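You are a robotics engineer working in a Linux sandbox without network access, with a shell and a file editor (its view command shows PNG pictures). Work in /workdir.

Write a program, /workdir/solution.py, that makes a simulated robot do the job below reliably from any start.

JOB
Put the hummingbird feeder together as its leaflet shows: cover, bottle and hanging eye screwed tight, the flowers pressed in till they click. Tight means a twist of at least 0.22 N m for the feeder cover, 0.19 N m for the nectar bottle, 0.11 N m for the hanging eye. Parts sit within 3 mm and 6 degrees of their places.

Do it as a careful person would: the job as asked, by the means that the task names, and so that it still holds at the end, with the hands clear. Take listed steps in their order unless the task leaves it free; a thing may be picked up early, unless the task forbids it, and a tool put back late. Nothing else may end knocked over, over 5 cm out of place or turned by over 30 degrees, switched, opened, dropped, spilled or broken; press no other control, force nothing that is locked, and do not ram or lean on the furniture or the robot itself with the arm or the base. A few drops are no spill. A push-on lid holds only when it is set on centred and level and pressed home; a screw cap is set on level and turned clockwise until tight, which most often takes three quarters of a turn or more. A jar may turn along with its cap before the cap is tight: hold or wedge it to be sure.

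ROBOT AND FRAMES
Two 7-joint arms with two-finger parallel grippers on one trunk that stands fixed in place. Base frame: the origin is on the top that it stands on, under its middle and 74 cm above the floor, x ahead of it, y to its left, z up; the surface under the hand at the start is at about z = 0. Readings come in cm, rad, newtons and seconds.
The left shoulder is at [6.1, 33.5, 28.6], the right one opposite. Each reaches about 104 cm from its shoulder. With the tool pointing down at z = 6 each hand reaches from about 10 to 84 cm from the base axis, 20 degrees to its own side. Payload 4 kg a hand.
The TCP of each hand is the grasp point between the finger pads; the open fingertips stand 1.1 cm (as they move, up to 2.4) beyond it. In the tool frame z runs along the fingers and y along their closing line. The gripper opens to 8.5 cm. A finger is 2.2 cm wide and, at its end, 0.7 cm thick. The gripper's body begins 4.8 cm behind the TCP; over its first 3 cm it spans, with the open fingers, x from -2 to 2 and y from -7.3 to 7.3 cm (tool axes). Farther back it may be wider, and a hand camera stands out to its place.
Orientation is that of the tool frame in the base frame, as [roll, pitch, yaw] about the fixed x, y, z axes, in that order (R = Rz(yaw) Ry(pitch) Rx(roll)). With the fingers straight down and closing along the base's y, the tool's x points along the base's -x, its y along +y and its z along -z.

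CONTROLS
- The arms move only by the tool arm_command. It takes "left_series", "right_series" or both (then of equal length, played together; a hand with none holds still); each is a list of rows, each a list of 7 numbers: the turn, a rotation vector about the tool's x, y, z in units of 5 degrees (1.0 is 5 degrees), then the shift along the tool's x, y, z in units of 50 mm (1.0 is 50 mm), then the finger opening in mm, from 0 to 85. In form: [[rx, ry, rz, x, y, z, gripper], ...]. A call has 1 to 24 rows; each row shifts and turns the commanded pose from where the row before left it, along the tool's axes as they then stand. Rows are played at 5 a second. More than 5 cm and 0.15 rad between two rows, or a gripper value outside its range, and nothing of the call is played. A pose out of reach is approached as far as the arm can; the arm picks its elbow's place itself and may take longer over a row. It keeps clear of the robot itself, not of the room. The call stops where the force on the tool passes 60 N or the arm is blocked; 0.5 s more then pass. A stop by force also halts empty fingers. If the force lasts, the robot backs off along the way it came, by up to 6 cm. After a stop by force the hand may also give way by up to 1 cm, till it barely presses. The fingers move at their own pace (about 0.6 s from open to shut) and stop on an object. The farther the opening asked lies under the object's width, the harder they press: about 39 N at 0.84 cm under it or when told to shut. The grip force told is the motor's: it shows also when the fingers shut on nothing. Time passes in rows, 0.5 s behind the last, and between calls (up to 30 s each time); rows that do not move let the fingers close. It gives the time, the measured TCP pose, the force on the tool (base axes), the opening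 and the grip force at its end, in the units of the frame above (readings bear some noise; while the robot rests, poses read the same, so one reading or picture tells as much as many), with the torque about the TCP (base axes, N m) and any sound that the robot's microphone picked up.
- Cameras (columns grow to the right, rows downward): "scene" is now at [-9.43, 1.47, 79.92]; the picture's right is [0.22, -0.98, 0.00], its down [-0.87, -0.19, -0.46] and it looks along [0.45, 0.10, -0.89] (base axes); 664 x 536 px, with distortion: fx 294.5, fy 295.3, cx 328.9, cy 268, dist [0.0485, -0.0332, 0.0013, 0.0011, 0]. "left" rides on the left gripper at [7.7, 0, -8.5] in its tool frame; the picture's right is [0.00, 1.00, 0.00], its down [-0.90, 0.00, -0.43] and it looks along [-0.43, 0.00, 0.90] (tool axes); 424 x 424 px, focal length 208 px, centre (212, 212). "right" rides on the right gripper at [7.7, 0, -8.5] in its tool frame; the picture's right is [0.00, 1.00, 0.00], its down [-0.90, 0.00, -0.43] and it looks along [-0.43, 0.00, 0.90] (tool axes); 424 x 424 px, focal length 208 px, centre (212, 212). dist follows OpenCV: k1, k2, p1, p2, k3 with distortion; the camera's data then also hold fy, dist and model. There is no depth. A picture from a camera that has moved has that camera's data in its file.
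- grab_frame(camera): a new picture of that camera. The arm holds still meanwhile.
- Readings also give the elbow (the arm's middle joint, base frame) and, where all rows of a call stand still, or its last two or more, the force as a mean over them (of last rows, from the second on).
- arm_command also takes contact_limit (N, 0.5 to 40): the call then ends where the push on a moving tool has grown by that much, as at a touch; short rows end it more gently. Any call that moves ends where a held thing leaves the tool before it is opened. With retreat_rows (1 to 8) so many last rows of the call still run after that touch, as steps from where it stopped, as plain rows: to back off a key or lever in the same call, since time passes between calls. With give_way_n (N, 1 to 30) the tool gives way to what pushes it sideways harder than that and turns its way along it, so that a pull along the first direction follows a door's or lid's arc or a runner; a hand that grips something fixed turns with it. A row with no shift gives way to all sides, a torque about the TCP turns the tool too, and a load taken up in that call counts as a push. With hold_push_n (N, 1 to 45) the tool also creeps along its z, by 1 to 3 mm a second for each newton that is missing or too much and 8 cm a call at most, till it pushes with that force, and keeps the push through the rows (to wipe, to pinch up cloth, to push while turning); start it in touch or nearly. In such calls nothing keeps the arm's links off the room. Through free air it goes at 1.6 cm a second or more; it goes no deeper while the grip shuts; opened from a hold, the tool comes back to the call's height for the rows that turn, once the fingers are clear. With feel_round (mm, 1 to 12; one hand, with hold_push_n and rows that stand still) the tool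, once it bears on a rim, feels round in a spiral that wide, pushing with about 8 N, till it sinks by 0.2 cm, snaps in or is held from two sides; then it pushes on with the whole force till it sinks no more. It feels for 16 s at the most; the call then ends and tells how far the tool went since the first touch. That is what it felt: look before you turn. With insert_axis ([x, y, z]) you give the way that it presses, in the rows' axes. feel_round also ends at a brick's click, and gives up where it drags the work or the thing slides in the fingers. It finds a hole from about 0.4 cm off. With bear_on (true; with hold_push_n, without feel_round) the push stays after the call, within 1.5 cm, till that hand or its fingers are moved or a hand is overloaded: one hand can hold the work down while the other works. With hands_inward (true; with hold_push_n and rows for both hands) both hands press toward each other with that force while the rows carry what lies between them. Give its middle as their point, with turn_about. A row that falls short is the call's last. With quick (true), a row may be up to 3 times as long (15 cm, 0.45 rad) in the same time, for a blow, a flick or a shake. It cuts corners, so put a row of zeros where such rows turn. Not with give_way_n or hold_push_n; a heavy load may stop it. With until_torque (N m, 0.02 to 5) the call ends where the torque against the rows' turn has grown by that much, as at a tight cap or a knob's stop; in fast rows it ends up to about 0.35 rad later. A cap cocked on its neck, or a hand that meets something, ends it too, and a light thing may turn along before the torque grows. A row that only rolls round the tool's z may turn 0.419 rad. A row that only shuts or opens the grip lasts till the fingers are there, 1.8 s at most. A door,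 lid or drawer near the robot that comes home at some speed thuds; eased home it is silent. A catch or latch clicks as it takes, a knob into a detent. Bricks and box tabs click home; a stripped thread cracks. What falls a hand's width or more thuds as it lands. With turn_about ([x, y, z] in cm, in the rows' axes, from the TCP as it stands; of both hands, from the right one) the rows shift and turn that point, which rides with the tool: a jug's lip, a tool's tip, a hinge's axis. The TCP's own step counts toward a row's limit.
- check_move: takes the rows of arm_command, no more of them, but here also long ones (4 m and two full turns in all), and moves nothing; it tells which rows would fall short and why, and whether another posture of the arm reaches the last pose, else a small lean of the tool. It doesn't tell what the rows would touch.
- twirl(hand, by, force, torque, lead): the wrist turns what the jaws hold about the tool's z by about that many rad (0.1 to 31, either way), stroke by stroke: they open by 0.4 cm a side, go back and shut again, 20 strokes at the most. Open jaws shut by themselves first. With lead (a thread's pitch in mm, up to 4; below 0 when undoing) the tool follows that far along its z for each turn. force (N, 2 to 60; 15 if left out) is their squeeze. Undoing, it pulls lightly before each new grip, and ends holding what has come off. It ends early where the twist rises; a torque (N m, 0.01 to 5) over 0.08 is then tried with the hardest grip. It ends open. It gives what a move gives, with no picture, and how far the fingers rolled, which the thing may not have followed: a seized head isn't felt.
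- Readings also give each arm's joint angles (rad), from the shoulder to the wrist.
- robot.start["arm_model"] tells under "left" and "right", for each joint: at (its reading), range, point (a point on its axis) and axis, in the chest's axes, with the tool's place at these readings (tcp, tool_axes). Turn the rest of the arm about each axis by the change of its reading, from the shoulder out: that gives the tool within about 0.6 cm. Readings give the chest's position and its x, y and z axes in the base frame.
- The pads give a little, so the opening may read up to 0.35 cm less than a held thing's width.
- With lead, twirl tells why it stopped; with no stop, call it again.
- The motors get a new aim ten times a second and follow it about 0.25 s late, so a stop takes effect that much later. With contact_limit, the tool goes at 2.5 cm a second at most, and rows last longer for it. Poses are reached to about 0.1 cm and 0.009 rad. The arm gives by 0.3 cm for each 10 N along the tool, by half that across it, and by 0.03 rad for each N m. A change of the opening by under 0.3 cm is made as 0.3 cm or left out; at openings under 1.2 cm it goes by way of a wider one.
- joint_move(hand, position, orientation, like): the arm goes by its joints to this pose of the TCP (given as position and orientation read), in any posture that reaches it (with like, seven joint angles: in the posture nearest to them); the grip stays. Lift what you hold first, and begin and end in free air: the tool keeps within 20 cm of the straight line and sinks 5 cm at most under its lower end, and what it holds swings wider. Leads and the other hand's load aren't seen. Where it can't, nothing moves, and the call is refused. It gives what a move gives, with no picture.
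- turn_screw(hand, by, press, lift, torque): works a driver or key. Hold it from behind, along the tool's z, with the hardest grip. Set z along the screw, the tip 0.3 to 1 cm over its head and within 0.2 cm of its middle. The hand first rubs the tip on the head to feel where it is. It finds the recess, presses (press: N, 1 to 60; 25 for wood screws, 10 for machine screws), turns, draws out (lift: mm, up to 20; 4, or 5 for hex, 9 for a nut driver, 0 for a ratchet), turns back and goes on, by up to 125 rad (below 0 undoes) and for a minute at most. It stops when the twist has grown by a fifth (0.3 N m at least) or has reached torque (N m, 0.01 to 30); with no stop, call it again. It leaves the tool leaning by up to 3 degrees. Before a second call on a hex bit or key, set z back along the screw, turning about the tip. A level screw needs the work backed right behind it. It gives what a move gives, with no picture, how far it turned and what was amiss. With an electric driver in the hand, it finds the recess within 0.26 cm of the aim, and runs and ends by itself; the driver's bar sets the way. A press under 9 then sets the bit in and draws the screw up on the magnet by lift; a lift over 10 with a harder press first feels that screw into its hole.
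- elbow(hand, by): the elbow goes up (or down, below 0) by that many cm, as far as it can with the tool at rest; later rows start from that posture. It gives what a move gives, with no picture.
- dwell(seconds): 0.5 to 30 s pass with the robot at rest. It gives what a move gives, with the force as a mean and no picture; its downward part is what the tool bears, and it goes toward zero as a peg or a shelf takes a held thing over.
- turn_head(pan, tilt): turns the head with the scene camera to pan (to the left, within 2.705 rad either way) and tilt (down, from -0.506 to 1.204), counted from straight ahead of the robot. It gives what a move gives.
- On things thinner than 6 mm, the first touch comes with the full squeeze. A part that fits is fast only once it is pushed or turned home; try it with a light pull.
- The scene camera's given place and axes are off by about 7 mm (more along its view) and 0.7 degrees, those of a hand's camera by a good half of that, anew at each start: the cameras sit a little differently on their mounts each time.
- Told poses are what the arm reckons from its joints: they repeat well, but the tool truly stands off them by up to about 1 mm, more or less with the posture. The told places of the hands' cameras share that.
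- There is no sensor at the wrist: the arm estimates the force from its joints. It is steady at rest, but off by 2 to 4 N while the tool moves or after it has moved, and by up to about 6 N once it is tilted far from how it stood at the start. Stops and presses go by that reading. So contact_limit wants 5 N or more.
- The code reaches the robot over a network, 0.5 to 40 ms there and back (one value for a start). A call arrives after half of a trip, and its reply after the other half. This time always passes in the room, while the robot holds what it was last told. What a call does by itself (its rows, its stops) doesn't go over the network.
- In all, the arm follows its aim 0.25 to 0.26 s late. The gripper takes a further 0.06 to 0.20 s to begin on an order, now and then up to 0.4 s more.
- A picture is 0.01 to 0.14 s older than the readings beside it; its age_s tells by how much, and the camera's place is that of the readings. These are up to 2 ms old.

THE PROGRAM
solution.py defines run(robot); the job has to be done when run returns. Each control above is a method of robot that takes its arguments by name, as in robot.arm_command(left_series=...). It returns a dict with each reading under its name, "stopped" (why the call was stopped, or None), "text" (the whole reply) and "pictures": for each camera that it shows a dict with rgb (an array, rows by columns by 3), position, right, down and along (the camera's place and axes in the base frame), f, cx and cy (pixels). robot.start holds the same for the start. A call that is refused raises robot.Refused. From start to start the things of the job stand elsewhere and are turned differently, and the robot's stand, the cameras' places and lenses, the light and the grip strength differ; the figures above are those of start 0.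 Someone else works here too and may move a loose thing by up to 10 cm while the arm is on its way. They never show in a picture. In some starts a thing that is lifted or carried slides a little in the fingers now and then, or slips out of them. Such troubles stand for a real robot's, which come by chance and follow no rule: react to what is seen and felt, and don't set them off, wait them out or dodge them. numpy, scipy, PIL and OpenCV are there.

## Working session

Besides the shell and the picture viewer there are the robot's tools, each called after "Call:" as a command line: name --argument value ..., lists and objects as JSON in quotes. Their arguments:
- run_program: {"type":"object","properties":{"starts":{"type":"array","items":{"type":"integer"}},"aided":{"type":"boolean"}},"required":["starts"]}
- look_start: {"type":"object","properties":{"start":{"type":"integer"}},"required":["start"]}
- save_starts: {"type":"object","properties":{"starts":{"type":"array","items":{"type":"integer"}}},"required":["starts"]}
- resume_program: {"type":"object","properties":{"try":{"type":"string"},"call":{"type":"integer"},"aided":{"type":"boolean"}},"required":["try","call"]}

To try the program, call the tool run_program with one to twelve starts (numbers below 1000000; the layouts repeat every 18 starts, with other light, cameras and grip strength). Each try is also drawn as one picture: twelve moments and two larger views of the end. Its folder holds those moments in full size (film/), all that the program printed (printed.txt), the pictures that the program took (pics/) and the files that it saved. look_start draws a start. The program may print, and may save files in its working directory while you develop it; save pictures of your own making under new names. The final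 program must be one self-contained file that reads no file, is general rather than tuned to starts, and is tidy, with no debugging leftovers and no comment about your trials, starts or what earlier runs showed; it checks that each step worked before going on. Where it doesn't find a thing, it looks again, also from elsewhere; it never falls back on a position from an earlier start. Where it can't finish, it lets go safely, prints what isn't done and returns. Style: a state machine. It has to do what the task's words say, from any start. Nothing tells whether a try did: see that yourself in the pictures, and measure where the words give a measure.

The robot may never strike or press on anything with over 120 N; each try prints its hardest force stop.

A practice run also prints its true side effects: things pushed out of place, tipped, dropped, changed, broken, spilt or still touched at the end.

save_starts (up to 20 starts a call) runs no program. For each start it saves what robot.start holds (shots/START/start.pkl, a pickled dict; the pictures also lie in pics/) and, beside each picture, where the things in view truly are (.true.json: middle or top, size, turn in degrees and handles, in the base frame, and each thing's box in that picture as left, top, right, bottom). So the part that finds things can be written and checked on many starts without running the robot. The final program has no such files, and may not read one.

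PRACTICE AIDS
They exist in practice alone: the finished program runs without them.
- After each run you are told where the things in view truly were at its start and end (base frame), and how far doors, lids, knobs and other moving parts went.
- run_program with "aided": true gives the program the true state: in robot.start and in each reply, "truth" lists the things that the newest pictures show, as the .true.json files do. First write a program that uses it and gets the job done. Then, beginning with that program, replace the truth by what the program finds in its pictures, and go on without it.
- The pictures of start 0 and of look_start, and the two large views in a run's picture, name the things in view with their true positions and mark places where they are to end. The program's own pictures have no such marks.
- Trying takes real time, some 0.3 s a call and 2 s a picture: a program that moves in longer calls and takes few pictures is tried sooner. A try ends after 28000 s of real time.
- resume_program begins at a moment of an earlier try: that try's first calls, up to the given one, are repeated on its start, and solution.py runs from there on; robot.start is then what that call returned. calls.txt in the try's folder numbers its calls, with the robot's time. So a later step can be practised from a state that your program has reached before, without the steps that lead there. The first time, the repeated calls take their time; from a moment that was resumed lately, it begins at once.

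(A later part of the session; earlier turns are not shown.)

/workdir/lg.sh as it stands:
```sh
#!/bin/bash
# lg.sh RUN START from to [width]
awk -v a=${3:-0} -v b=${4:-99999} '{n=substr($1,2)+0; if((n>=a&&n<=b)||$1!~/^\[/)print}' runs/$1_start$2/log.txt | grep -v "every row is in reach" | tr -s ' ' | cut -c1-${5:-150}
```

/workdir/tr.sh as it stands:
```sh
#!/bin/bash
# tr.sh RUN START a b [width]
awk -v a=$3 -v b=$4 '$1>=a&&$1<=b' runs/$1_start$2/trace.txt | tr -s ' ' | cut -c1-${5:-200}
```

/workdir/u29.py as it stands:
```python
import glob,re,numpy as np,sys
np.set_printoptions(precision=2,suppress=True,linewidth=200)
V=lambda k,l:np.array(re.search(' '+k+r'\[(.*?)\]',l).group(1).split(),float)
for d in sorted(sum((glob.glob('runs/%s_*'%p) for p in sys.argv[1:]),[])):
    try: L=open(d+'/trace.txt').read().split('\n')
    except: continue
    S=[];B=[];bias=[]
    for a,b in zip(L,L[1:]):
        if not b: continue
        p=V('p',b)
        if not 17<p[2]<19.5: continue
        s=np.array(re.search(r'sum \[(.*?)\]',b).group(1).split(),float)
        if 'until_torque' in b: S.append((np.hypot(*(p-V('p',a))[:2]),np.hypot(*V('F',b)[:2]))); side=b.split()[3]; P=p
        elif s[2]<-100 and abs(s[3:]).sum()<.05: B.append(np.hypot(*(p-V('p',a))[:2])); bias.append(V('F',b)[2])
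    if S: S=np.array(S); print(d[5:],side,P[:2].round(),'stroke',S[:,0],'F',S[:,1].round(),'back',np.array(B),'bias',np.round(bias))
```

Call:
run_program --starts '[72,73,74,75,76,78,79,81,84,85,86,87]' --aided true

```text
start 72: the program ran to its end; ended at 1139 s after 719 calls; force stops 0; side effects: none; picture: runs/036_start72/film.png
truly, at the start (base frame, cm): perch ring middle [42.5, 44.5, 1.4], turned -90.0 degrees; ant moat middle [47.3, -1.5, 2.0], turned 89.0 degrees; feeder cover middle [16.9, -7.0, 2.4], turned 166.0 degrees; feeding flower middle [22.2, 33.2, 2.1], turned -132.0 degrees; feeding flower middle [18.4, 26.5, 1.2], turned 133.0 degrees; feeding flower middle [25.8, 7.5, 2.1], turned -103.0 degrees; feeding flower middle [22.7, 38.8, 2.1], turned 60.0 degrees; nectar bottle middle [47.4, -9.0, 9.3], turned -90.0 degrees; hanging eye middle [33.9, 2.9, 1.6], turned 44.0 degrees; teal board middle [35.9, 21.0, 1.3], turned -90.0 degrees; nectar basin middle [31.4, 23.5, 2.6], turned -90.0 degrees; hummingbird feeder leaflet middle [63.3, 21.0, 13.3], turned -90.0 degrees; orange t-shirt middle [41.9, 68.2, 3.8], its own corners (two of the hem, then the upper outer ends) [[40.4, 66.2, 0.5], [41.2, 71.3, 0.6], [38.4, 76.6, 0.5], [47.0, 63.6, 0.5]], the middle of its top edge [41.5, 70.8, 7.4], 18% lying open; folded teal t-shirt middle [44.0, -26.3, 3.1], turned -89.0 degrees; folded blue t-shirt middle [43.8, -26.0, 1.0], turned -91.0 degrees; wooden tray middle [24.0, -23.0, 1.6], turned -90.0 degrees
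truly, at the end (base frame, cm): perch ring middle [31.7, 23.4, 2.0], turned -123.0 degrees; ant moat middle [31.6, 23.3, 19.1], turned 81.0 degrees; feeder cover middle [31.7, 23.3, 5.0], turned 178.0 degrees; feeding flower middle [34.1, 19.8, 4.7], turned -129.0 degrees; feeding flower middle [31.8, 27.6, 4.7], turned 130.0 degrees; feeding flower middle [27.6, 24.8, 4.7], turned -104.0 degrees; feeding flower middle [29.0, 20.0, 4.7], turned -70.0 degrees; feeding flower middle [35.8, 24.5, 4.7], turned -18.0 degrees; nectar bottle middle [31.7, 23.3, 13.1], turned 92.0 degrees; hanging eye middle [31.7, 23.3, 22.6], turned 173.0 degrees; dryer ball middle [24.7, 64.5, 3.2], turned -90.0 degrees; orange t-shirt middle [41.9, 68.2, 3.8], its own corners (two of the hem, then the upper outer ends) [[40.4, 66.2, 0.5], [41.2, 71.3, 0.6], [38.4, 76.6, 0.5], [47.0, 63.6, 0.5]], the middle of its top edge [41.5, 70.8, 7.4], 18% lying open; wash basket middle [36.9, 69.0, 2.8], turned -90.0 degrees
[594 876s] setback: no room to turn the hanging eye
[719 1139s] the feeder is put together

start 73: the program ran to its end; ended at 1149 s after 626 calls; force stops 0; side effects: none; picture: runs/036_start73/film.png
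truly, at the start (base frame, cm): perch ring middle [42.5, 44.5, 1.4], turned -90.0 degrees; ant moat middle [35.9, 11.8, 2.0], turned -20.0 degrees; feeder cover middle [23.3, 2.8, 2.6], turned -172.0 degrees; feeding flower middle [27.9, 50.4, 2.1], turned -11.0 degrees; feeding flower middle [23.0, 47.8, 2.1], turned 141.0 degrees; feeding flower middle [16.7, 35.4, 1.2], turned -107.0 degrees; feeding flower middle [22.3, 39.4, 2.1], turned 149.0 degrees; feeding flower middle [25.6, 55.3, 2.1], turned 179.0 degrees; nectar bottle middle [58.4, -5.5, 2.8], turned 35.0 degrees; hanging eye middle [46.7, -1.9, 1.6], turned 162.0 degrees; teal board middle [35.9, 21.0, 1.3], turned -90.0 degrees; nectar basin middle [31.4, 23.5, 2.6], turned -90.0 degrees; hummingbird feeder leaflet middle [63.3, 21.0, 13.3], turned -90.0 degrees; orange t-shirt middle [41.9, 68.2, 3.8], its own corners (two of the hem, then the upper outer ends) [[40.4, 66.2, 0.5], [41.2, 71.3, 0.6], [38.4, 76.6, 0.5], [47.0, 63.6, 0.5]], the middle of its top edge [41.5, 70.8, 7.4], 18% lying open; dryer ball middle [24.7, 64.5, 3.2], turned -90.0 degrees; folded teal t-shirt middle [44.0, -26.3, 3.1], turned -89.0 degrees
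truly, at the end (base frame, cm): perch ring middle [31.6, 23.4, 2.0], turned -123.0 degrees; ant moat middle [31.7, 23.5, 19.1], turned -14.0 degrees; feeder cover middle [31.7, 23.5, 5.0], turned -175.0 degrees; feeding flower middle [35.7, 25.2, 4.7], turned -99.0 degrees; feeding flower middle [31.3, 27.8, 4.7], turned 146.0 degrees; feeding flower middle [34.6, 20.3, 4.7], turned -115.0 degrees; feeding flower middle [27.5, 24.5, 4.7], turned 166.0 degrees; feeding flower middle [29.5, 19.8, 4.7], turned 153.0 degrees; nectar bottle middle [31.7, 23.5, 13.1], turned -159.0 degrees; hanging eye middle [31.7, 23.5, 22.6], turned 166.0 degrees; dryer ball middle [24.7, 64.5, 3.2], turned -90.0 degrees; orange t-shirt middle [41.9, 68.2, 3.8], its own corners (two of the hem, then the upper outer ends) [[40.4, 66.2, 0.5], [41.2, 71.3, 0.6], [38.4, 76.6, 0.5], [47.0, 63.6, 0.5]], the middle of its top edge [41.5, 70.8, 7.4], 18% lying open; wash basket middle [36.9, 69.0, 2.8], turned -90.0 degrees
[92 195s] setback: the right arm did not arrive: stopped in row 3 (right hand): the held thing left the tool; the commanded pose is now the measured one
[262 454s] setback: the flower is not where it was
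[626 1149s] the feeder is put together

start 74: the program ran to its end; ended at 1038 s after 632 calls; force stops 0; side effects: none; picture: runs/036_start74/film.png
truly, at the start (base frame, cm): perch ring middle [42.5, 44.5, 1.4], turned -90.0 degrees; ant moat middle [34.3, 8.8, 2.0], turned 91.0 degrees; feeder cover middle [21.2, -4.0, 2.6], turned 80.0 degrees; feeding flower middle [24.0, 43.8, 2.1], turned -4.0 degrees; feeding flower middle [29.9, 51.7, 2.1], turned -177.0 degrees; feeding flower middle [17.4, 14.0, 1.2], turned -44.0 degrees; feeding flower middle [22.1, 21.7, 2.1], turned 177.0 degrees; nectar bottle middle [50.5, -1.6, 3.7], turned 73.0 degrees; hanging eye middle [40.6, -11.3, 1.6], turned -164.0 degrees; orange t-shirt middle [41.9, 68.2, 3.8], its own corners (two of the hem, then the upper outer ends) [[40.4, 66.2, 0.5], [41.2, 71.3, 0.6], [38.4, 76.6, 0.5], [47.0, 63.6, 0.5]], the middle of its top edge [41.5, 70.8, 7.4], 18% lying open; wash basket middle [36.9, 69.0, 2.8], turned -90.0 degrees; dryer ball middle [24.7, 64.5, 3.2], turned -90.0 degrees; teal board middle [35.9, 21.0, 1.3], turned -90.0 degrees; nectar basin middle [31.4, 23.5, 2.6], turned -90.0 degrees; folded teal t-shirt middle [44.0, -26.3, 3.1], turned -89.0 degrees; hummingbird feeder leaflet middle [63.3, 21.0, 13.3], turned -90.0 degrees
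truly, at the end (base frame, cm): perch ring middle [31.2, 24.0, 2.0], turned -109.0 degrees; ant moat middle [31.2, 23.9, 19.1], turned 93.0 degrees; feeder cover middle [31.2, 23.9, 5.0], turned 74.0 degrees; feeding flower middle [35.3, 22.7, 4.7], turned 64.0 degrees; feeding flower middle [31.4, 19.6, 4.7], turned 150.0 degrees; feeding flower middle [33.6, 27.5, 4.7], turned -56.0 degrees; feeding flower middle [28.6, 27.3, 4.7], turned 127.0 degrees; feeding flower middle [27.2, 22.4, 4.7], turned 51.0 degrees; nectar bottle middle [31.2, 23.9, 13.1], turned 32.0 degrees; hanging eye middle [31.2, 23.9, 22.6], turned 172.0 degrees; dryer ball middle [24.7, 64.5, 3.2], turned -90.0 degrees; orange t-shirt middle [41.9, 68.2, 3.8], its own corners (two of the hem, then the upper outer ends) [[40.4, 66.2, 0.5], [41.2, 71.3, 0.6], [38.4, 76.6, 0.5], [47.0, 63.6, 0.5]], the middle of its top edge [41.5, 70.8, 7.4], 18% lying open; wash basket middle [36.9, 69.0, 2.8], turned -90.0 degrees
[632 1038s] the feeder is put together

start 75: the program ran to its end; ended at 1303 s after 766 calls; force stops 0; side effects: none; picture: runs/036_start75/film.png
truly, at the start (base frame, cm): perch ring middle [37.5, 29.5, 1.4], turned -90.0 degrees; ant moat middle [33.9, -17.2, 2.0], turned -90.0 degrees; feeder cover middle [15.9, -15.4, 2.6], turned 106.0 degrees; feeding flower middle [17.4, 39.6, 2.1], turned -176.0 degrees; feeding flower middle [18.3, 18.8, 2.1], turned -110.0 degrees; feeding flower middle [12.1, 23.2, 1.2], turned -98.0 degrees; feeding flower middle [12.3, 10.8, 1.2], turned 173.0 degrees; feeding flower middle [23.7, -4.7, 2.1], turned -96.0 degrees; nectar bottle middle [41.5, -19.2, 3.8], turned -6.0 degrees; hanging eye middle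 [33.7, -22.6, 1.6], turned 3.0 degrees; hummingbird feeder leaflet middle [58.3, 6.0, 13.3], turned -90.0 degrees; teal board middle [30.9, 6.0, 1.3], turned -90.0 degrees; nectar basin middle [26.4, 8.5, 2.6], turned -90.0 degrees; orange t-shirt middle [36.9, 53.2, 3.8], its own corners (two of the hem, then the upper outer ends) [[35.4, 51.2, 0.5], [36.2, 56.4, 0.6], [33.3, 61.6, 0.5], [42.0, 48.6, 0.5]], the middle of its top edge [36.5, 55.8, 7.4], 18% lying open; citrus press middle [85.0, 19.1, 27.5], turned 0.0 degrees; wash basket middle [31.9, 54.0, 2.8], turned -90.0 degrees
truly, at the end (base frame, cm): perch ring middle [26.5, 8.8, 2.0], turned -27.0 degrees; ant moat middle [26.5, 8.8, 19.1], turned -91.0 degrees; feeder cover middle [26.5, 8.8, 5.0], turned 112.0 degrees; feeding flower middle [29.2, 5.5, 4.7], turned -148.0 degrees; feeding flower middle [26.2, 13.1, 4.7], turned -126.0 degrees; feeding flower middle [22.3, 9.8, 4.7], turned -96.0 degrees; feeding flower middle [24.2, 5.1, 4.7], turned 174.0 degrees; nectar bottle middle [26.5, 8.8, 13.1], turned -129.0 degrees; hanging eye middle [26.5, 8.8, 22.6], turned -73.0 degrees; dryer ball middle [19.7, 49.5, 3.2], turned -90.0 degrees; orange t-shirt middle [36.9, 53.2, 3.8], its own corners (two of the hem, then the upper outer ends) [[35.4, 51.2, 0.5], [36.2, 56.4, 0.6], [33.3, 61.6, 0.5], [42.0, 48.6, 0.5]], the middle of its top edge [36.5, 55.8, 7.4], 18% lying open; wash basket middle [31.9, 54.0, 2.8], turned -90.0 degrees; folded teal t-shirt middle [39.0, -41.3, 3.1], turned -89.0 degrees; wooden tray middle [19.0, -38.0, 1.6], turned -90.0 degrees; folded blue t-shirt middle [38.8, -41.0, 1.0], turned -91.0 degrees
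[75 166s] setback: the perch ring does not sit in its place
[210 379s] setback: the right arm did not arrive: None
[278 510s] setback: the right arm did not arrive: None
[766 1303s] the feeder is put together

start 76: the program ran to its end; ended at 1013 s after 637 calls; force stops 0; side effects: none; picture: runs/036_start76/film.png
truly, at the start (base frame, cm): perch ring middle [42.5, 29.5, 1.4], turned -90.0 degrees; ant moat middle [38.9, -17.2, 2.0], turned -90.0 degrees; feeder cover middle [20.6, -21.5, 2.6], turned -33.0 degrees; feeding flower middle [19.8, 23.3, 2.1], turned 99.0 degrees; feeding flower middle [25.6, -0.3, 2.1], turned 0.0 degrees; feeding flower middle [27.3, 36.7, 2.1], turned 55.0 degrees; feeding flower middle [25.6, 21.8, 2.1], turned -58.0 degrees; feeding flower middle [19.5, 38.3, 2.1], turned -89.0 degrees; nectar bottle middle [47.4, -24.0, 9.3], turned -90.0 degrees; hanging eye middle [47.6, -16.2, 1.6], turned -124.0 degrees; hummingbird feeder leaflet middle [63.3, 6.0, 13.3], turned -90.0 degrees; nectar basin middle [31.4, 8.5, 2.6], turned -90.0 degrees; teal board middle [35.9, 6.0, 1.3], turned -90.0 degrees; orange t-shirt middle [41.9, 53.2, 3.8], its own corners (two of the hem, then the upper outer ends) [[40.4, 51.2, 0.5], [41.2, 56.3, 0.6], [38.4, 61.6, 0.5], [47.0, 48.6, 0.5]], the middle of its top edge [41.5, 55.8, 7.4], 18% lying open; folded teal t-shirt middle [44.0, -41.3, 3.1], turned -89.0 degrees; wash basket middle [36.9, 54.0, 2.8], turned -90.0 degrees
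truly, at the end (base frame, cm): perch ring middle [31.6, 8.7, 2.0], turned -173.0 degrees; ant moat middle [31.6, 8.7, 19.1], turned -96.0 degrees; feeder cover middle [31.5, 8.7, 5.0], turned -20.0 degrees; feeding flower middle [30.4, 12.8, 4.7], turned 105.0 degrees; feeding flower middle [30.1, 4.7, 4.7], turned 4.0 degrees; feeding flower middle [27.2, 8.9, 4.7], turned -24.0 degrees; feeding flower middle [35.1, 11.1, 4.7], turned -40.0 degrees; feeding flower middle [34.9, 6.1, 4.7], turned -60.0 degrees; nectar bottle middle [31.5, 8.7, 13.1], turned 93.0 degrees; hanging eye middle [31.5, 8.7, 22.6], turned -59.0 degrees; dryer ball middle [24.7, 49.5, 3.2], turned -90.0 degrees; wash basket middle [36.9, 54.0, 2.8], turned -90.0 degrees; orange t-shirt middle [41.9, 53.2, 3.8], its own corners (two of the hem, then the upper outer ends) [[40.4, 51.2, 0.5], [41.2, 56.3, 0.6], [38.4, 61.6, 0.5], [47.0, 48.6, 0.5]], the middle of its top edge [41.5, 55.8, 7.4], 18% lying open; wooden tray middle [24.0, -38.0, 1.6], turned -90.0 degrees; folded teal t-shirt middle [44.0, -41.3, 3.1], turned -89.0 degrees; folded blue t-shirt middle [43.8, -41.0, 1.0], turned -91.0 degrees
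[637 1013s] the feeder is put together

start 78: the program ran to its end; ended at 979 s after 611 calls; force stops 0; side effects: none; picture: runs/036_start78/film.png
truly, at the start (base frame, cm): perch ring middle [37.5, 29.5, 1.4], turned -90.0 degrees; ant moat middle [30.6, -17.5, 2.0], turned -124.0 degrees; feeder cover middle [15.5, -9.7, 2.6], turned -157.0 degrees; feeding flower middle [18.2, 32.1, 2.1], turned -45.0 degrees; feeding flower middle [15.0, 37.4, 2.1], turned -35.0 degrees; feeding flower middle [13.3, 30.5, 1.2], turned 66.0 degrees; feeding flower middle [13.3, 11.7, 1.2], turned -131.0 degrees; feeding flower middle [17.9, 20.5, 2.1], turned 69.0 degrees; nectar bottle middle [42.4, -24.0, 9.3], turned -90.0 degrees; hanging eye middle [40.7, -18.9, 1.6], turned 12.0 degrees; orange t-shirt middle [36.9, 53.2, 3.8], its own corners (two of the hem, then the upper outer ends) [[35.4, 51.2, 0.5], [36.2, 56.3, 0.6], [33.4, 61.6, 0.5], [42.0, 48.6, 0.5]], the middle of its top edge [36.5, 55.8, 7.4], 18% lying open; wash basket middle [31.9, 54.0, 2.8], turned -90.0 degrees; hummingbird feeder leaflet middle [58.3, 6.0, 13.3], turned -90.0 degrees; teal board middle [30.9, 6.0, 1.3], turned -90.0 degrees; nectar basin middle [26.4, 8.5, 2.6], turned -90.0 degrees; dryer ball middle [19.7, 49.5, 3.2], turned -90.0 degrees
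truly, at the end (base frame, cm): perch ring middle [26.0, 8.9, 2.0], turned -125.0 degrees; ant moat middle [26.0, 9.0, 19.1], turned -126.0 degrees; feeder cover middle [26.0, 8.9, 5.0], turned -160.0 degrees; feeding flower middle [24.8, 4.8, 4.7], turned 107.0 degrees; feeding flower middle [24.5, 13.0, 4.7], turned -40.0 degrees; feeding flower middle [21.7, 8.8, 4.7], turned 71.0 degrees; feeding flower middle [29.6, 6.5, 4.7], turned -134.0 degrees; nectar bottle middle [26.0, 8.9, 13.1], turned 95.0 degrees; hanging eye middle [26.0, 9.0, 22.6], turned -73.0 degrees; orange t-shirt middle [36.9, 53.2, 3.8], its own corners (two of the hem, then the upper outer ends) [[35.4, 51.2, 0.5], [36.2, 56.3, 0.6], [33.4, 61.6, 0.5], [42.0, 48.6, 0.5]], the middle of its top edge [36.5, 55.8, 7.4], 18% lying open; wash basket middle [31.9, 54.0, 2.8], turned -90.0 degrees; wooden tray middle [19.0, -38.0, 1.6], turned -90.0 degrees; folded teal t-shirt middle [39.0, -41.3, 3.1], turned -89.0 degrees; folded blue t-shirt middle [38.8, -41.0, 1.0], turned -91.0 degrees
[611 979s] the feeder is put together

start 79: the program ran to its end; ended at 1008 s after 578 calls; force stops 0; side effects: none; picture: runs/036_start79/film.png
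truly, at the start (base frame, cm): perch ring middle [37.5, 29.5, 1.4], turned -90.0 degrees; ant moat middle [33.4, -18.8, 2.0], turned 89.0 degrees; feeder cover middle [19.8, -11.8, 2.6], turned -86.0 degrees; feeding flower middle [22.8, 25.3, 2.1], turned -46.0 degrees; feeding flower middle [19.1, 30.2, 2.1], turned -128.0 degrees; feeding flower middle [12.4, 12.5, 1.2], turned -172.0 degrees; feeding flower middle [17.7, 18.0, 2.1], turned -123.0 degrees; feeding flower middle [17.7, 35.9, 2.1], turned 89.0 degrees; nectar bottle middle [49.0, -22.3, 3.5], turned -67.0 degrees; hanging eye middle [40.0, -19.7, 1.6], turned 139.0 degrees; orange t-shirt middle [36.9, 53.2, 3.8], its own corners (two of the hem, then the upper outer ends) [[35.4, 51.2, 0.5], [36.2, 56.3, 0.6], [33.4, 61.6, 0.5], [42.0, 48.6, 0.5]], the middle of its top edge [36.5, 55.8, 7.4], 18% lying open; hummingbird feeder leaflet middle [58.3, 6.0, 13.3], turned -90.0 degrees; wash basket middle [31.9, 54.0, 2.8], turned -90.0 degrees; teal board middle [30.9, 6.0, 1.3], turned -90.0 degrees; nectar basin middle [26.4, 8.5, 2.6], turned -90.0 degrees; dryer ball middle [19.7, 49.5, 3.2], turned -90.0 degrees
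truly, at the end (base frame, cm): perch ring middle [26.7, 8.8, 2.0], turned -129.0 degrees; ant moat middle [26.7, 8.7, 19.1], turned 88.0 degrees; feeder cover middle [26.7, 8.7, 5.0], turned -90.0 degrees; feeding flower middle [25.4, 4.6, 4.7], turned -51.0 degrees; feeding flower middle [22.4, 8.7, 4.7], turned -82.0 degrees; feeding flower middle [30.2, 11.2, 4.7], turned 155.0 degrees; feeding flower middle [25.4, 12.8, 4.7], turned 167.0 degrees; feeding flower middle [30.2, 6.2, 4.7], turned 83.0 degrees; nectar bottle middle [26.7, 8.7, 13.1], turned 113.0 degrees; hanging eye middle [26.7, 8.7, 22.6], turned -45.0 degrees; dryer ball middle [19.7, 49.5, 3.2], turned -90.0 degrees; orange t-shirt middle [36.9, 53.2, 3.8], its own corners (two of the hem, then the upper outer ends) [[35.4, 51.2, 0.5], [36.2, 56.3, 0.6], [33.4, 61.6, 0.5], [42.0, 48.6, 0.5]], the middle of its top edge [36.5, 55.8, 7.4], 18% lying open; wash basket middle [31.9, 54.0, 2.8], turned -90.0 degrees; folded teal t-shirt middle [39.0, -41.3, 3.1], turned -89.0 degrees; wooden tray middle [19.0, -38.0, 1.6], turned -90.0 degrees; folded blue t-shirt middle [38.8, -41.0, 1.0], turned -91.0 degrees
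truly, parts that move: press lever turns from -85 (shut) to 13 (open) degrees: -85 at the start, -85 to -85 on the way, -85 at the end
[578 1008s] the feeder is put together

start 81: the program ran to its end; ended at 1045 s after 603 calls; force stops 0; side effects: none; picture: runs/036_start81/film.png
truly, at the start (base frame, cm): perch ring middle [37.5, 29.5, 1.4], turned -90.0 degrees; ant moat middle [33.9, -17.2, 2.0], turned -90.0 degrees; feeder cover middle [21.0, -16.9, 2.6], turned 109.0 degrees; feeding flower middle [13.5, 26.4, 1.2], turned -144.0 degrees; feeding flower middle [18.0, 37.0, 2.1], turned 142.0 degrees; feeding flower middle [15.3, 12.4, 2.1], turned 134.0 degrees; feeding flower middle [26.2, -2.5, 2.1], turned -124.0 degrees; feeding flower middle [14.2, 18.9, 2.1], turned 60.0 degrees; nectar bottle middle [42.4, -24.0, 9.3], turned -90.0 degrees; hanging eye middle [41.2, -18.1, 1.6], turned 113.0 degrees; hummingbird feeder leaflet middle [58.3, 6.0, 13.3], turned -90.0 degrees; teal board middle [30.9, 6.0, 1.3], turned -90.0 degrees; orange t-shirt middle [36.9, 53.2, 3.8], its own corners (two of the hem, then the upper outer ends) [[35.4, 51.2, 0.5], [36.2, 56.3, 0.6], [33.4, 61.6, 0.5], [42.0, 48.6, 0.5]], the middle of its top edge [36.5, 55.8, 7.4], 18% lying open; nectar basin middle [26.4, 8.5, 2.6], turned -90.0 degrees; citrus press middle [85.0, 19.0, 27.5], turned 0.0 degrees; folded teal t-shirt middle [39.0, -41.3, 3.1], turned -89.0 degrees
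truly, at the end (base frame, cm): perch ring middle [26.3, 8.7, 2.0], turned -123.0 degrees; ant moat middle [26.3, 8.7, 19.1], turned -98.0 degrees; feeder cover middle [26.3, 8.7, 5.0], turned 101.0 degrees; feeding flower middle [22.4, 10.5, 4.7], turned -148.0 degrees; feeding flower middle [28.4, 5.0, 4.7], turned 152.0 degrees; feeding flower middle [26.8, 13.0, 4.7], turned 59.0 degrees; feeding flower middle [23.4, 5.6, 4.7], turned 0.0 degrees; feeding flower middle [30.5, 9.5, 4.7], turned 59.0 degrees; nectar bottle middle [26.3, 8.7, 13.1], turned 58.0 degrees; hanging eye middle [26.3, 8.7, 22.6], turned -62.0 degrees; dryer ball middle [19.7, 49.5, 3.2], turned -90.0 degrees; orange t-shirt middle [36.9, 53.2, 3.8], its own corners (two of the hem, then the upper outer ends) [[35.4, 51.2, 0.5], [36.2, 56.3, 0.6], [33.4, 61.6, 0.5], [42.0, 48.6, 0.5]], the middle of its top edge [36.5, 55.8, 7.4], 18% lying open; wash basket middle [31.9, 54.0, 2.8], turned -90.0 degrees; folded teal t-shirt middle [39.0, -41.3, 3.1], turned -89.0 degrees; wooden tray middle [19.0, -38.0, 1.6], turned -90.0 degrees; folded blue t-shirt middle [38.8, -41.0, 1.0], turned -91.0 degrees
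[603 1045s] the feeder is put together

start 84: the program ran to its end; ended at 1454 s after 738 calls; force stops 0; side effects: none; picture: runs/036_start84/film.png
truly, at the start (base frame, cm): perch ring middle [37.5, 29.5, 1.4], turned -90.0 degrees; ant moat middle [31.2, -20.7, 2.0], turned -6.0 degrees; feeder cover middle [17.5, -8.5, 2.6], turned 55.0 degrees; feeding flower middle [14.2, 37.1, 2.1], turned -141.0 degrees; feeding flower middle [16.8, 32.5, 2.1], turned 149.0 degrees; feeding flower middle [12.1, 24.6, 1.2], turned -54.0 degrees; feeding flower middle [18.1, 26.1, 2.1], turned -46.0 degrees; feeding flower middle [14.5, 17.3, 2.1], turned 160.0 degrees; nectar bottle middle [42.4, -24.0, 9.3], turned -90.0 degrees; hanging eye middle [42.4, -17.5, 1.6], turned -119.0 degrees; orange t-shirt middle [36.9, 53.2, 3.8], its own corners (two of the hem, then the upper outer ends) [[35.4, 51.2, 0.5], [36.2, 56.3, 0.6], [33.4, 61.6, 0.5], [42.0, 48.6, 0.5]], the middle of its top edge [36.5, 55.8, 7.4], 18% lying open; wash basket middle [31.9, 54.0, 2.8], turned -90.0 degrees; hummingbird feeder leaflet middle [58.6, 8.8, 13.3], turned -91.0 degrees; teal board middle [30.9, 6.0, 1.3], turned -90.0 degrees; nectar basin middle [26.4, 8.5, 2.6], turned -90.0 degrees; dryer ball middle [19.7, 49.5, 3.2], turned -90.0 degrees
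truly, at the end (base frame, cm): perch ring middle [27.2, 8.0, 2.0], turned -34.0 degrees; ant moat middle [27.0, 8.0, 19.1], turned -13.0 degrees; feeder cover middle [27.1, 8.0, 5.0], turned 48.0 degrees; feeding flower middle [30.3, 5.1, 4.7], turned -145.0 degrees; feeding flower middle [26.2, 12.2, 4.7], turned 158.0 degrees; feeding flower middle [25.4, 4.1, 4.7], turned 3.0 degrees; feeding flower middle [22.8, 8.4, 4.7], turned -49.0 degrees; feeding flower middle [30.8, 10.2, 4.7], turned -172.0 degrees; nectar bottle middle [27.1, 8.0, 13.1], turned 87.0 degrees; hanging eye middle [27.1, 8.0, 22.6], turned -69.0 degrees; orange t-shirt middle [36.9, 53.2, 3.8], its own corners (two of the hem, then the upper outer ends) [[35.4, 51.2, 0.5], [36.2, 56.3, 0.6], [33.4, 61.6, 0.5], [42.0, 48.6, 0.5]], the middle of its top edge [36.5, 55.8, 7.4], 18% lying open; wash basket middle [31.9, 54.0, 2.8], turned -90.0 degrees; folded teal t-shirt middle [39.0, -41.3, 3.1], turned -89.0 degrees; wooden tray middle [19.0, -38.0, 1.6], turned -90.0 degrees; folded blue t-shirt middle [38.8, -41.0, 1.0], turned -91.0 degrees
[279 617s] setback: the flower does not come into a useful grip
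[738 1454s] the feeder is put together

start 85: the program ran to its end; ended at 1136 s after 652 calls; force stops 0; side effects: none; picture: runs/036_start85/film.png
truly, at the start (base frame, cm): perch ring middle [37.5, 29.5, 1.4], turned -90.0 degrees; ant moat middle [33.9, -17.2, 2.0], turned -90.0 degrees; feeder cover middle [21.6, -13.1, 2.6], turned 76.0 degrees; feeding flower middle [18.3, 21.3, 2.1], turned -2.0 degrees; feeding flower middle [18.0, 30.5, 2.1], turned -90.0 degrees; feeding flower middle [25.9, 24.7, 2.1], turned 136.0 degrees; feeding flower middle [22.8, 20.5, 2.1], turned 85.0 degrees; feeding flower middle [12.9, 12.8, 1.2], turned 134.0 degrees; nectar bottle middle [42.4, -24.0, 9.3], turned -90.0 degrees; hanging eye middle [35.1, -22.9, 1.6], turned 116.0 degrees; orange t-shirt middle [36.9, 53.2, 3.8], its own corners (two of the hem, then the upper outer ends) [[35.4, 51.2, 0.5], [36.2, 56.4, 0.6], [33.3, 61.6, 0.5], [42.0, 48.6, 0.5]], the middle of its top edge [36.5, 55.8, 7.4], 18% lying open; hummingbird feeder leaflet middle [58.3, 6.0, 13.3], turned -90.0 degrees; teal board middle [30.9, 6.0, 1.3], turned -90.0 degrees; nectar basin middle [26.4, 8.5, 2.6], turned -90.0 degrees; wash basket middle [31.9, 54.0, 2.8], turned -90.0 degrees; dryer ball middle [19.7, 49.5, 3.2], turned -90.0 degrees
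truly, at the end (base frame, cm): perch ring middle [26.4, 8.9, 2.0], turned -48.0 degrees; ant moat middle [26.5, 8.9, 19.1], turned -82.0 degrees; feeder cover middle [26.4, 8.9, 5.0], turned 79.0 degrees; feeding flower middle [23.5, 12.0, 4.7], turned -3.0 degrees; feeding flower middle [30.7, 8.1, 4.7], turned -66.0 degrees; feeding flower middle [22.5, 7.1, 4.7], turned 140.0 degrees; feeding flower middle [28.5, 12.6, 4.7], turned 62.0 degrees; feeding flower middle [27.0, 4.6, 4.7], turned 109.0 degrees; nectar bottle middle [26.4, 8.9, 13.1], turned 90.0 degrees; hanging eye middle [26.4, 8.9, 22.6], turned -88.0 degrees; dryer ball middle [19.7, 49.5, 3.2], turned -90.0 degrees; orange t-shirt middle [36.9, 53.2, 3.8], its own corners (two of the hem, then the upper outer ends) [[35.4, 51.2, 0.5], [36.2, 56.4, 0.6], [33.3, 61.6, 0.5], [42.0, 48.6, 0.5]], the middle of its top edge [36.5, 55.8, 7.4], 18% lying open; wash basket middle [31.9, 54.0, 2.8], turned -90.0 degrees; wooden tray middle [19.0, -38.0, 1.6], turned -90.0 degrees; folded teal t-shirt middle [39.0, -41.3, 3.1], turned -89.0 degrees; folded blue t-shirt middle [38.8, -41.0, 1.0], turned -91.0 degrees
[652 1136s] the feeder is put together

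start 86: the program ran to its end; ended at 1142 s after 629 calls; force stops 0; side effects: none; picture: runs/036_start86/film.png
truly, at the start (base frame, cm): perch ring middle [37.5, 29.5, 1.4], turned -90.0 degrees; ant moat middle [31.5, -21.0, 2.0], turned 0.0 degrees; feeder cover middle [16.0, -6.5, 2.6], turned -8.0 degrees; feeding flower middle [18.0, 20.1, 2.1], turned -85.0 degrees; feeding flower middle [15.7, 35.0, 2.1], turned -5.0 degrees; feeding flower middle [19.0, 27.0, 2.1], turned -142.0 degrees; feeding flower middle [12.8, 3.7, 1.2], turned 75.0 degrees; feeding flower middle [14.7, 24.7, 2.1], turned -7.0 degrees; nectar bottle middle [42.4, -24.0, 9.3], turned -90.0 degrees; hanging eye middle [28.1, -14.2, 1.6], turned 26.0 degrees; teal board middle [30.9, 6.0, 1.3], turned -90.0 degrees; hummingbird feeder leaflet middle [58.3, 6.0, 13.3], turned -90.0 degrees; nectar basin middle [26.4, 8.5, 2.6], turned -90.0 degrees; orange t-shirt middle [36.9, 53.2, 3.8], its own corners (two of the hem, then the upper outer ends) [[35.4, 51.2, 0.5], [36.2, 56.4, 0.6], [33.3, 61.6, 0.5], [42.0, 48.6, 0.5]], the middle of its top edge [36.5, 55.8, 7.4], 18% lying open; wash basket middle [31.9, 54.0, 2.8], turned -90.0 degrees; citrus press middle [85.0, 19.1, 27.5], turned 0.0 degrees
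truly, at the end (base frame, cm): perch ring middle [26.3, 8.9, 2.0], turned -53.0 degrees; ant moat middle [26.3, 8.9, 19.1], turned -6.0 degrees; feeder cover middle [26.3, 8.8, 5.0], turned -12.0 degrees; feeding flower middle [30.0, 6.7, 4.7], turned -94.0 degrees; feeding flower middle [24.5, 12.7, 4.7], turned -25.0 degrees; feeding flower middle [29.4, 11.7, 4.7], turned -170.0 degrees; feeding flower middle [25.4, 4.6, 4.7], turned -144.0 degrees; feeding flower middle [22.0, 8.3, 4.7], turned -29.0 degrees; nectar bottle middle [26.3, 8.8, 13.1], turned 76.0 degrees; hanging eye middle [26.3, 8.8, 22.6], turned -81.0 degrees; orange t-shirt middle [36.9, 53.2, 3.8], its own corners (two of the hem, then the upper outer ends) [[35.4, 51.2, 0.5], [36.2, 56.4, 0.6], [33.3, 61.6, 0.5], [42.0, 48.6, 0.5]], the middle of its top edge [36.5, 55.8, 7.4], 18% lying open; wash basket middle [31.9, 54.0, 2.8], turned -90.0 degrees; folded teal t-shirt middle [39.0, -41.3, 3.1], turned -89.0 degrees; wooden tray middle [19.0, -38.0, 1.6], turned -90.0 degrees; folded blue t-shirt middle [38.8, -41.0, 1.0], turned -91.0 degrees
[629 1142s] the feeder is put together

start 87: the program ran to its end; ended at 914 s after 554 calls; force stops 0; side effects: none; picture: runs/036_start87/film.png
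truly, at the start (base frame, cm): perch ring middle [37.5, 39.5, 1.4], turned -90.0 degrees; ant moat middle [29.2, 3.5, 2.0], turned 25.0 degrees; feeder cover middle [16.6, -1.5, 2.6], turned -6.0 degrees; feeding flower middle [16.6, 37.4, 2.1], turned -175.0 degrees; feeding flower middle [13.5, 26.4, 1.2], turned -177.0 degrees; feeding flower middle [22.6, 36.8, 2.1], turned -75.0 degrees; feeding flower middle [18.6, 32.6, 2.1], turned -103.0 degrees; nectar bottle middle [42.4, -14.0, 9.3], turned -90.0 degrees; hanging eye middle [33.4, -15.0, 3.3], turned -90.0 degrees; orange t-shirt middle [36.9, 63.2, 3.8], its own corners (two of the hem, then the upper outer ends) [[35.4, 61.2, 0.5], [36.2, 66.3, 0.6], [33.4, 71.6, 0.5], [42.0, 58.6, 0.5]], the middle of its top edge [36.5, 65.8, 7.4], 18% lying open; wash basket middle [31.9, 64.0, 2.8], turned -90.0 degrees; hummingbird feeder leaflet middle [58.8, 16.6, 13.3], turned -91.0 degrees; teal board middle [30.9, 16.0, 1.3], turned -90.0 degrees; nectar basin middle [26.4, 18.5, 2.6], turned -90.0 degrees
truly, at the end (base frame, cm): perch ring middle [25.9, 19.5, 2.0], turned -120.0 degrees; ant moat middle [26.0, 19.5, 19.1], turned 26.0 degrees; feeder cover middle [26.0, 19.5, 5.0], turned -12.0 degrees; feeding flower middle [29.7, 17.3, 4.7], turned -104.0 degrees; feeding flower middle [24.3, 23.4, 4.7], turned 173.0 degrees; feeding flower middle [21.7, 19.1, 4.7], turned 173.0 degrees; feeding flower middle [25.1, 15.3, 4.7], turned 38.0 degrees; nectar bottle middle [26.0, 19.5, 13.1], turned 87.0 degrees; hanging eye middle [26.0, 19.5, 22.6], turned -110.0 degrees; dryer ball middle [19.7, 59.5, 3.2], turned -90.0 degrees; orange t-shirt middle [36.9, 63.2, 3.8], its own corners (two of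 the hem, then the upper outer ends) [[35.4, 61.2, 0.5], [36.2, 66.3, 0.6], [33.4, 71.6, 0.5], [42.0, 58.6, 0.5]], the middle of its top edge [36.5, 65.8, 7.4], 18% lying open; wash basket middle [31.9, 64.0, 2.8], turned -90.0 degrees; folded teal t-shirt middle [39.0, -31.3, 3.1], turned -89.0 degrees; wooden tray middle [19.0, -28.0, 1.6], turned -90.0 degrees; folded blue t-shirt middle [38.8, -31.0, 1.0], turned -91.0 degrees
[554 914s] the feeder is put together
```

```bash
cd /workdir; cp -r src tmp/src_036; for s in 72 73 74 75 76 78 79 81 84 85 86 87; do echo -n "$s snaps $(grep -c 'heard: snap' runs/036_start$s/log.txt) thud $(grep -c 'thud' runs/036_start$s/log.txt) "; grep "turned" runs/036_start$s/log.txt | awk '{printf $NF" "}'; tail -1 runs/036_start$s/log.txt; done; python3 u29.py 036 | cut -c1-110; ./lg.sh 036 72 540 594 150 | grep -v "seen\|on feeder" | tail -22
```

```text
72 snaps 5 thud 0 1.11 2.51 6.14 [719 1139s] cpu 112.38
73 snaps 5 thud 0 0.98 2.53 6.09 [626 1149s] cpu 139.51
74 snaps 5 thud 0 1.02 2.52 6.07 [632 1038s] cpu 88.81
75 snaps 5 thud 1 1.07 2.51 6.09 [766 1303s] cpu 183.01
76 snaps 5 thud 0 1.05 2.51 6.09 [637 1013s] cpu 117.99
78 snaps 5 thud 0 1.01 2.51 6.08 [611 979s] cpu 105.77
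79 snaps 5 thud 0 1.00 2.52 6.05 [578 1008s] cpu 140.10
81 snaps 5 thud 0 1.03 2.53 6.10 [603 1045s] cpu 123.47
84 snaps 5 thud 0 1.05 2.51 6.10 [738 1454s] cpu 298.69
85 snaps 5 thud 0 1.05 2.51 6.11 [652 1136s] cpu 167.85
86 snaps 5 thud 0 1.05 2.51 6.11 [629 1142s] cpu 175.65
87 snaps 5 thud 0 1.07 2.52 6.05 [554 914s] cpu 77.68
036_start72 r [31. 24.] stroke [0.05 0.04 0.03 0.04 0.18] F [2. 2. 4. 0. 2.] back [0.03 0.08] bias [0. 2.]
036_start73 r [32. 23.] stroke [0.19 0.18 0.31 0.04] F [2. 3. 3. 3.] back [0.14 0.16 0.03] bias [ 1. -1. -2.]
036_start74 r [31. 24.] stroke [0.19 0.15 0.23 0.06] F [2. 2. 1. 2.] back [0.06 0.24 0.1  0.01] bias [0. 1. 0.
036_start75 l [27.  8.] stroke [0.03 0.03 0.06 0.12 0.03 0.11] F [4. 1. 1. 5. 2. 2.] back [0.09 0.05] bias [-3
036_start76 r [31.  9.] stroke [0.06 0.04 0.   0.08 0.05] F [1. 2. 3. 1. 2.] back [0.06 0.05 0.01] bias [ 0. -
036_start78 r [26.  9.] stroke [0.04 0.07 0.01 0.19] F [3. 3. 2. 3.] back [0.01 0.11 0.12] bias [2. 2. 2.]
036_start79 r [27.  9.] stroke [0.03 0.05 0.09 0.13] F [4. 2. 4. 2.] back [0.04 0.04 0.08] bias [-1. -1. -0.]
036_start81 r [26.  9.] stroke [0.11 0.03 0.06 0.09 0.25] F [1. 3. 5. 2. 3.] back [0.03 0.04] bias [-0. -1.]
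036_start84 r [26.  8.] stroke [0.21 0.06 0.05 0.06 0.13] F [5. 1. 3. 2. 2.] back [0.22 0.04 0.06] bias [-0. -
036_start85 r [26.  9.] stroke [0.05 0.04 0.06 0.04] F [1. 2. 2. 1.] back [0.01 0.03 0.11] bias [-0.  0. -1.]
036_start86 r [26.  9.] stroke [0.03 0.08 0.04 0.11 0.16] F [4. 3. 3. 2. 3.] back [0.09 0.12 0.01] bias [1. 1.
036_start87 r [26. 19.] stroke [0.12 0.47 0.06 0.07 0.09] F [6. 4. 3. 2. 2.] back [0.13 0.36 0.09] bias [-1.  
[544 829s] gap 0.64
[551 834s] plan right hanging eye tilt 0.00 h 3.30 cost 0.12 tool z [ 0. -0. -1.] to
[557 841s] gap 0.64
[564 846s] plan right hanging eye tilt 0.00 h 3.30 cost 0.12 tool z [-0. 0. -1.] to
[575 857s] gap 0.64
[582 863s] plan right hanging eye tilt 0.00 h 3.30 cost 0.13 tool z [-0. -0. -1.] to
[593 874s] gap 0.64
[594 876s] setback: no room to turn the hanging eye
[594 876s] step: recover
```

```bash
cd /workdir && ./lg.sh 036 75 57 76 150 | tail -8; ./lg.sh 036 75 195 211 150 | tail -5; ./tr.sh 036 75 209 210 190; ./lg.sh 036 75 270 279 150 | tail -4;  ./tr.sh 036 75 277 278 190; echo; ./lg.sh 036 84 215 280 150 | tail -22
```

```text
[62 148s] seen feeder [26.46 8.48 2.59] lean 0 ERR [ 0.06 -0.02 -0.01] t0 moved 0.05 score 0.95
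[64 150s] held ring [26.37 8.41 6.41] lean 0 ERR [-0.13 -0.09 -0.39] t3 ch [-0.01 -0.02 0. ] 0.2d TRUE [-0.17 -8.01 2.81]
[64 150s] seen feeder [26.47 8.47 2.6 ] lean 0 ERR [ 0.07 -0.03 -0. ] t0 moved 0.02 score 0.96
[69 158s] lowered [-0.27] at [-0.12 0.01 -0.27] tool z [-0.01 -0.02 -1. ]
[75 166s] seen feeder [26.64 8.44 2.62] lean 0 ERR [ 0.24 -0.06 0.02] t0 moved 0.17 score 0.23
[75 166s] on feeder ring [26.47 8.47 3.63] lean 8 ERR [-0.03 -0.03 -0.07] t8 share 0.90
[75 166s] setback: the perch ring does not sit in its place
[75 166s] step: recover
[209 377s] ! right hand out of reach, approached as far as the arm can: row 1 (row 1: the arm would meet the robot's body; short by 0.4 cm and 0.14 ra
[210 379s] setback: the right arm did not arrive: None
[210 379s] step: recover
[211 380s] ! heard: thud
[211 380s] ! stopped stopped in row 2 (right hand): the held thing left the tool; the commanded pose is now the measured one
209 377.1 arm_c r n24 sum [ -0.43 0.29 184.16 5.84 3.16 -1.12] g0 {} p[14.27 24.44 12.5 ] o[-3.14 0. -2.02] F[ 0. -1.2 0.8] T[ 0.22 -0.03 0.1 ] gap 2.32 
210 378.8 arm_c r n6 sum [-0.02 -0.01 15.35 8.29 3.47 1.91] g0 {} p[ 6.45 20.54 10.6 ] o[-3.14 0. -2.28] F[ 0.2 -0.4 0.2] T[0.11 0.09 0.03] gap 2.32 
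[277 509s] cannot play right [17.44 39.54 8.98] [-0.05 0.29 -0.96]
[278 510s] ! right hand out of reach, approached as far as the arm can: row 2 (row 2: the arm would meet the robot's body; short by 0.1 cm and 0.14 ra
[278 510s] setback: the right arm did not arrive: None
[278 510s] step: recover
278 509.6 arm_c r n24 sum [ 0.52 -34.13 177.14 0.09 -2.08 -0.59] g37 {} p[18.35 34.34 10.7 ] o[-3.14 -0.28 1.68] F[-0.6 0.5 0.2] T[-0.14 -0.05 0.08] gap 3.67 

[243 446s] seen flower [12.03 24.45 1.2 ] lean 0 ERR [-0.07 -0.15 0. ] t0 moved 5.35 score 0.65
[243 446s] seen flower [12.03 24.45 1.2 ] lean 0 ERR [-0.07 -0.15 0. ] t0 moved 0.00 score 0.65
[246 452s] plan right flower tilt -0.30 h 1.98 cost 0.87 tool z [-0.27 0.12 -0.96] to feeder
[246 452s] seen flower [12.09 24.54 1.2 ] lean 0 ERR [-0.01 -0.06 0. ] t0 moved 0.11 score 0.53
[248 453s] seen flower [12.34 24.43 2.38] lean 142 ERR [ 0.24 -0.17 1.18] t0 moved 4.99 score 0.68
[248 453s] seen flower [12.34 24.43 2.38] lean 142 ERR [ 0.24 -0.17 1.18] t0 moved 0.00 score 0.68
[256 495s] plan left flower tilt 2.35 h 0.40 cost 7.58 tool z [-0.16 0.85 -0.5 ] to spot
[256 495s] seen flower [12.25 24.57 1.2 ] lean 0 ERR [ 0.15 -0.03 0. ] t0 moved 4.97 score 0.59
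[256 495s] seen flower [12.25 24.57 1.2 ] lean 0 ERR [ 0.15 -0.03 0. ] t0 moved 0.00 score 0.59
[262 519s] plan right flower tilt -0.30 h 1.98 cost 1.16 tool z [-0.24 0.18 -0.96] to feeder
[262 519s] seen flower [11.76 24.83 1.55] lean 145 ERR [-0.34 0.23 0.35] t0 moved 4.48 score 0.67
[262 519s] seen flower [11.76 24.83 1.55] lean 145 ERR [-0.34 0.23 0.35] t0 moved 0.00 score 0.67
[268 559s] plan left flower tilt 2.35 h 0.40 cost 7.70 tool z [-0.02 0.87 -0.5 ] to spot
[268 559s] seen flower [12.22 24.6 1.2 ] lean 0 ERR [ 0.12 -0. 0. ] t0 moved 4.45 score 0.57
[268 559s] seen flower [12.22 24.6 1.2 ] lean 0 ERR [ 0.12 -0. 0. ] t0 moved 0.00 score 0.57
[274 583s] plan right flower tilt -0.30 h 1.98 cost 1.16 tool z [-0.24 0.17 -0.96] to feeder
[274 583s] seen flower [11.75 24.8 1.56] lean 145 ERR [-0.35 0.2 0.36] t0 moved 4.44 score 0.67
[274 583s] seen flower [11.75 24.8 1.56] lean 145 ERR [-0.35 0.2 0.36] t0 moved 0.00 score 0.67
[279 617s] plan left flower tilt -2.35 h 0.40 cost 8.18 tool z [-0.12 0.89 -0.44] to spot
[279 617s] seen flower [11.99 24.95 1.61] lean 132 ERR [-0.11 0.35 0.41] t0 moved 1.26 score 0.63
[279 617s] setback: the flower does not come into a useful grip
[279 617s] step: recover
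```

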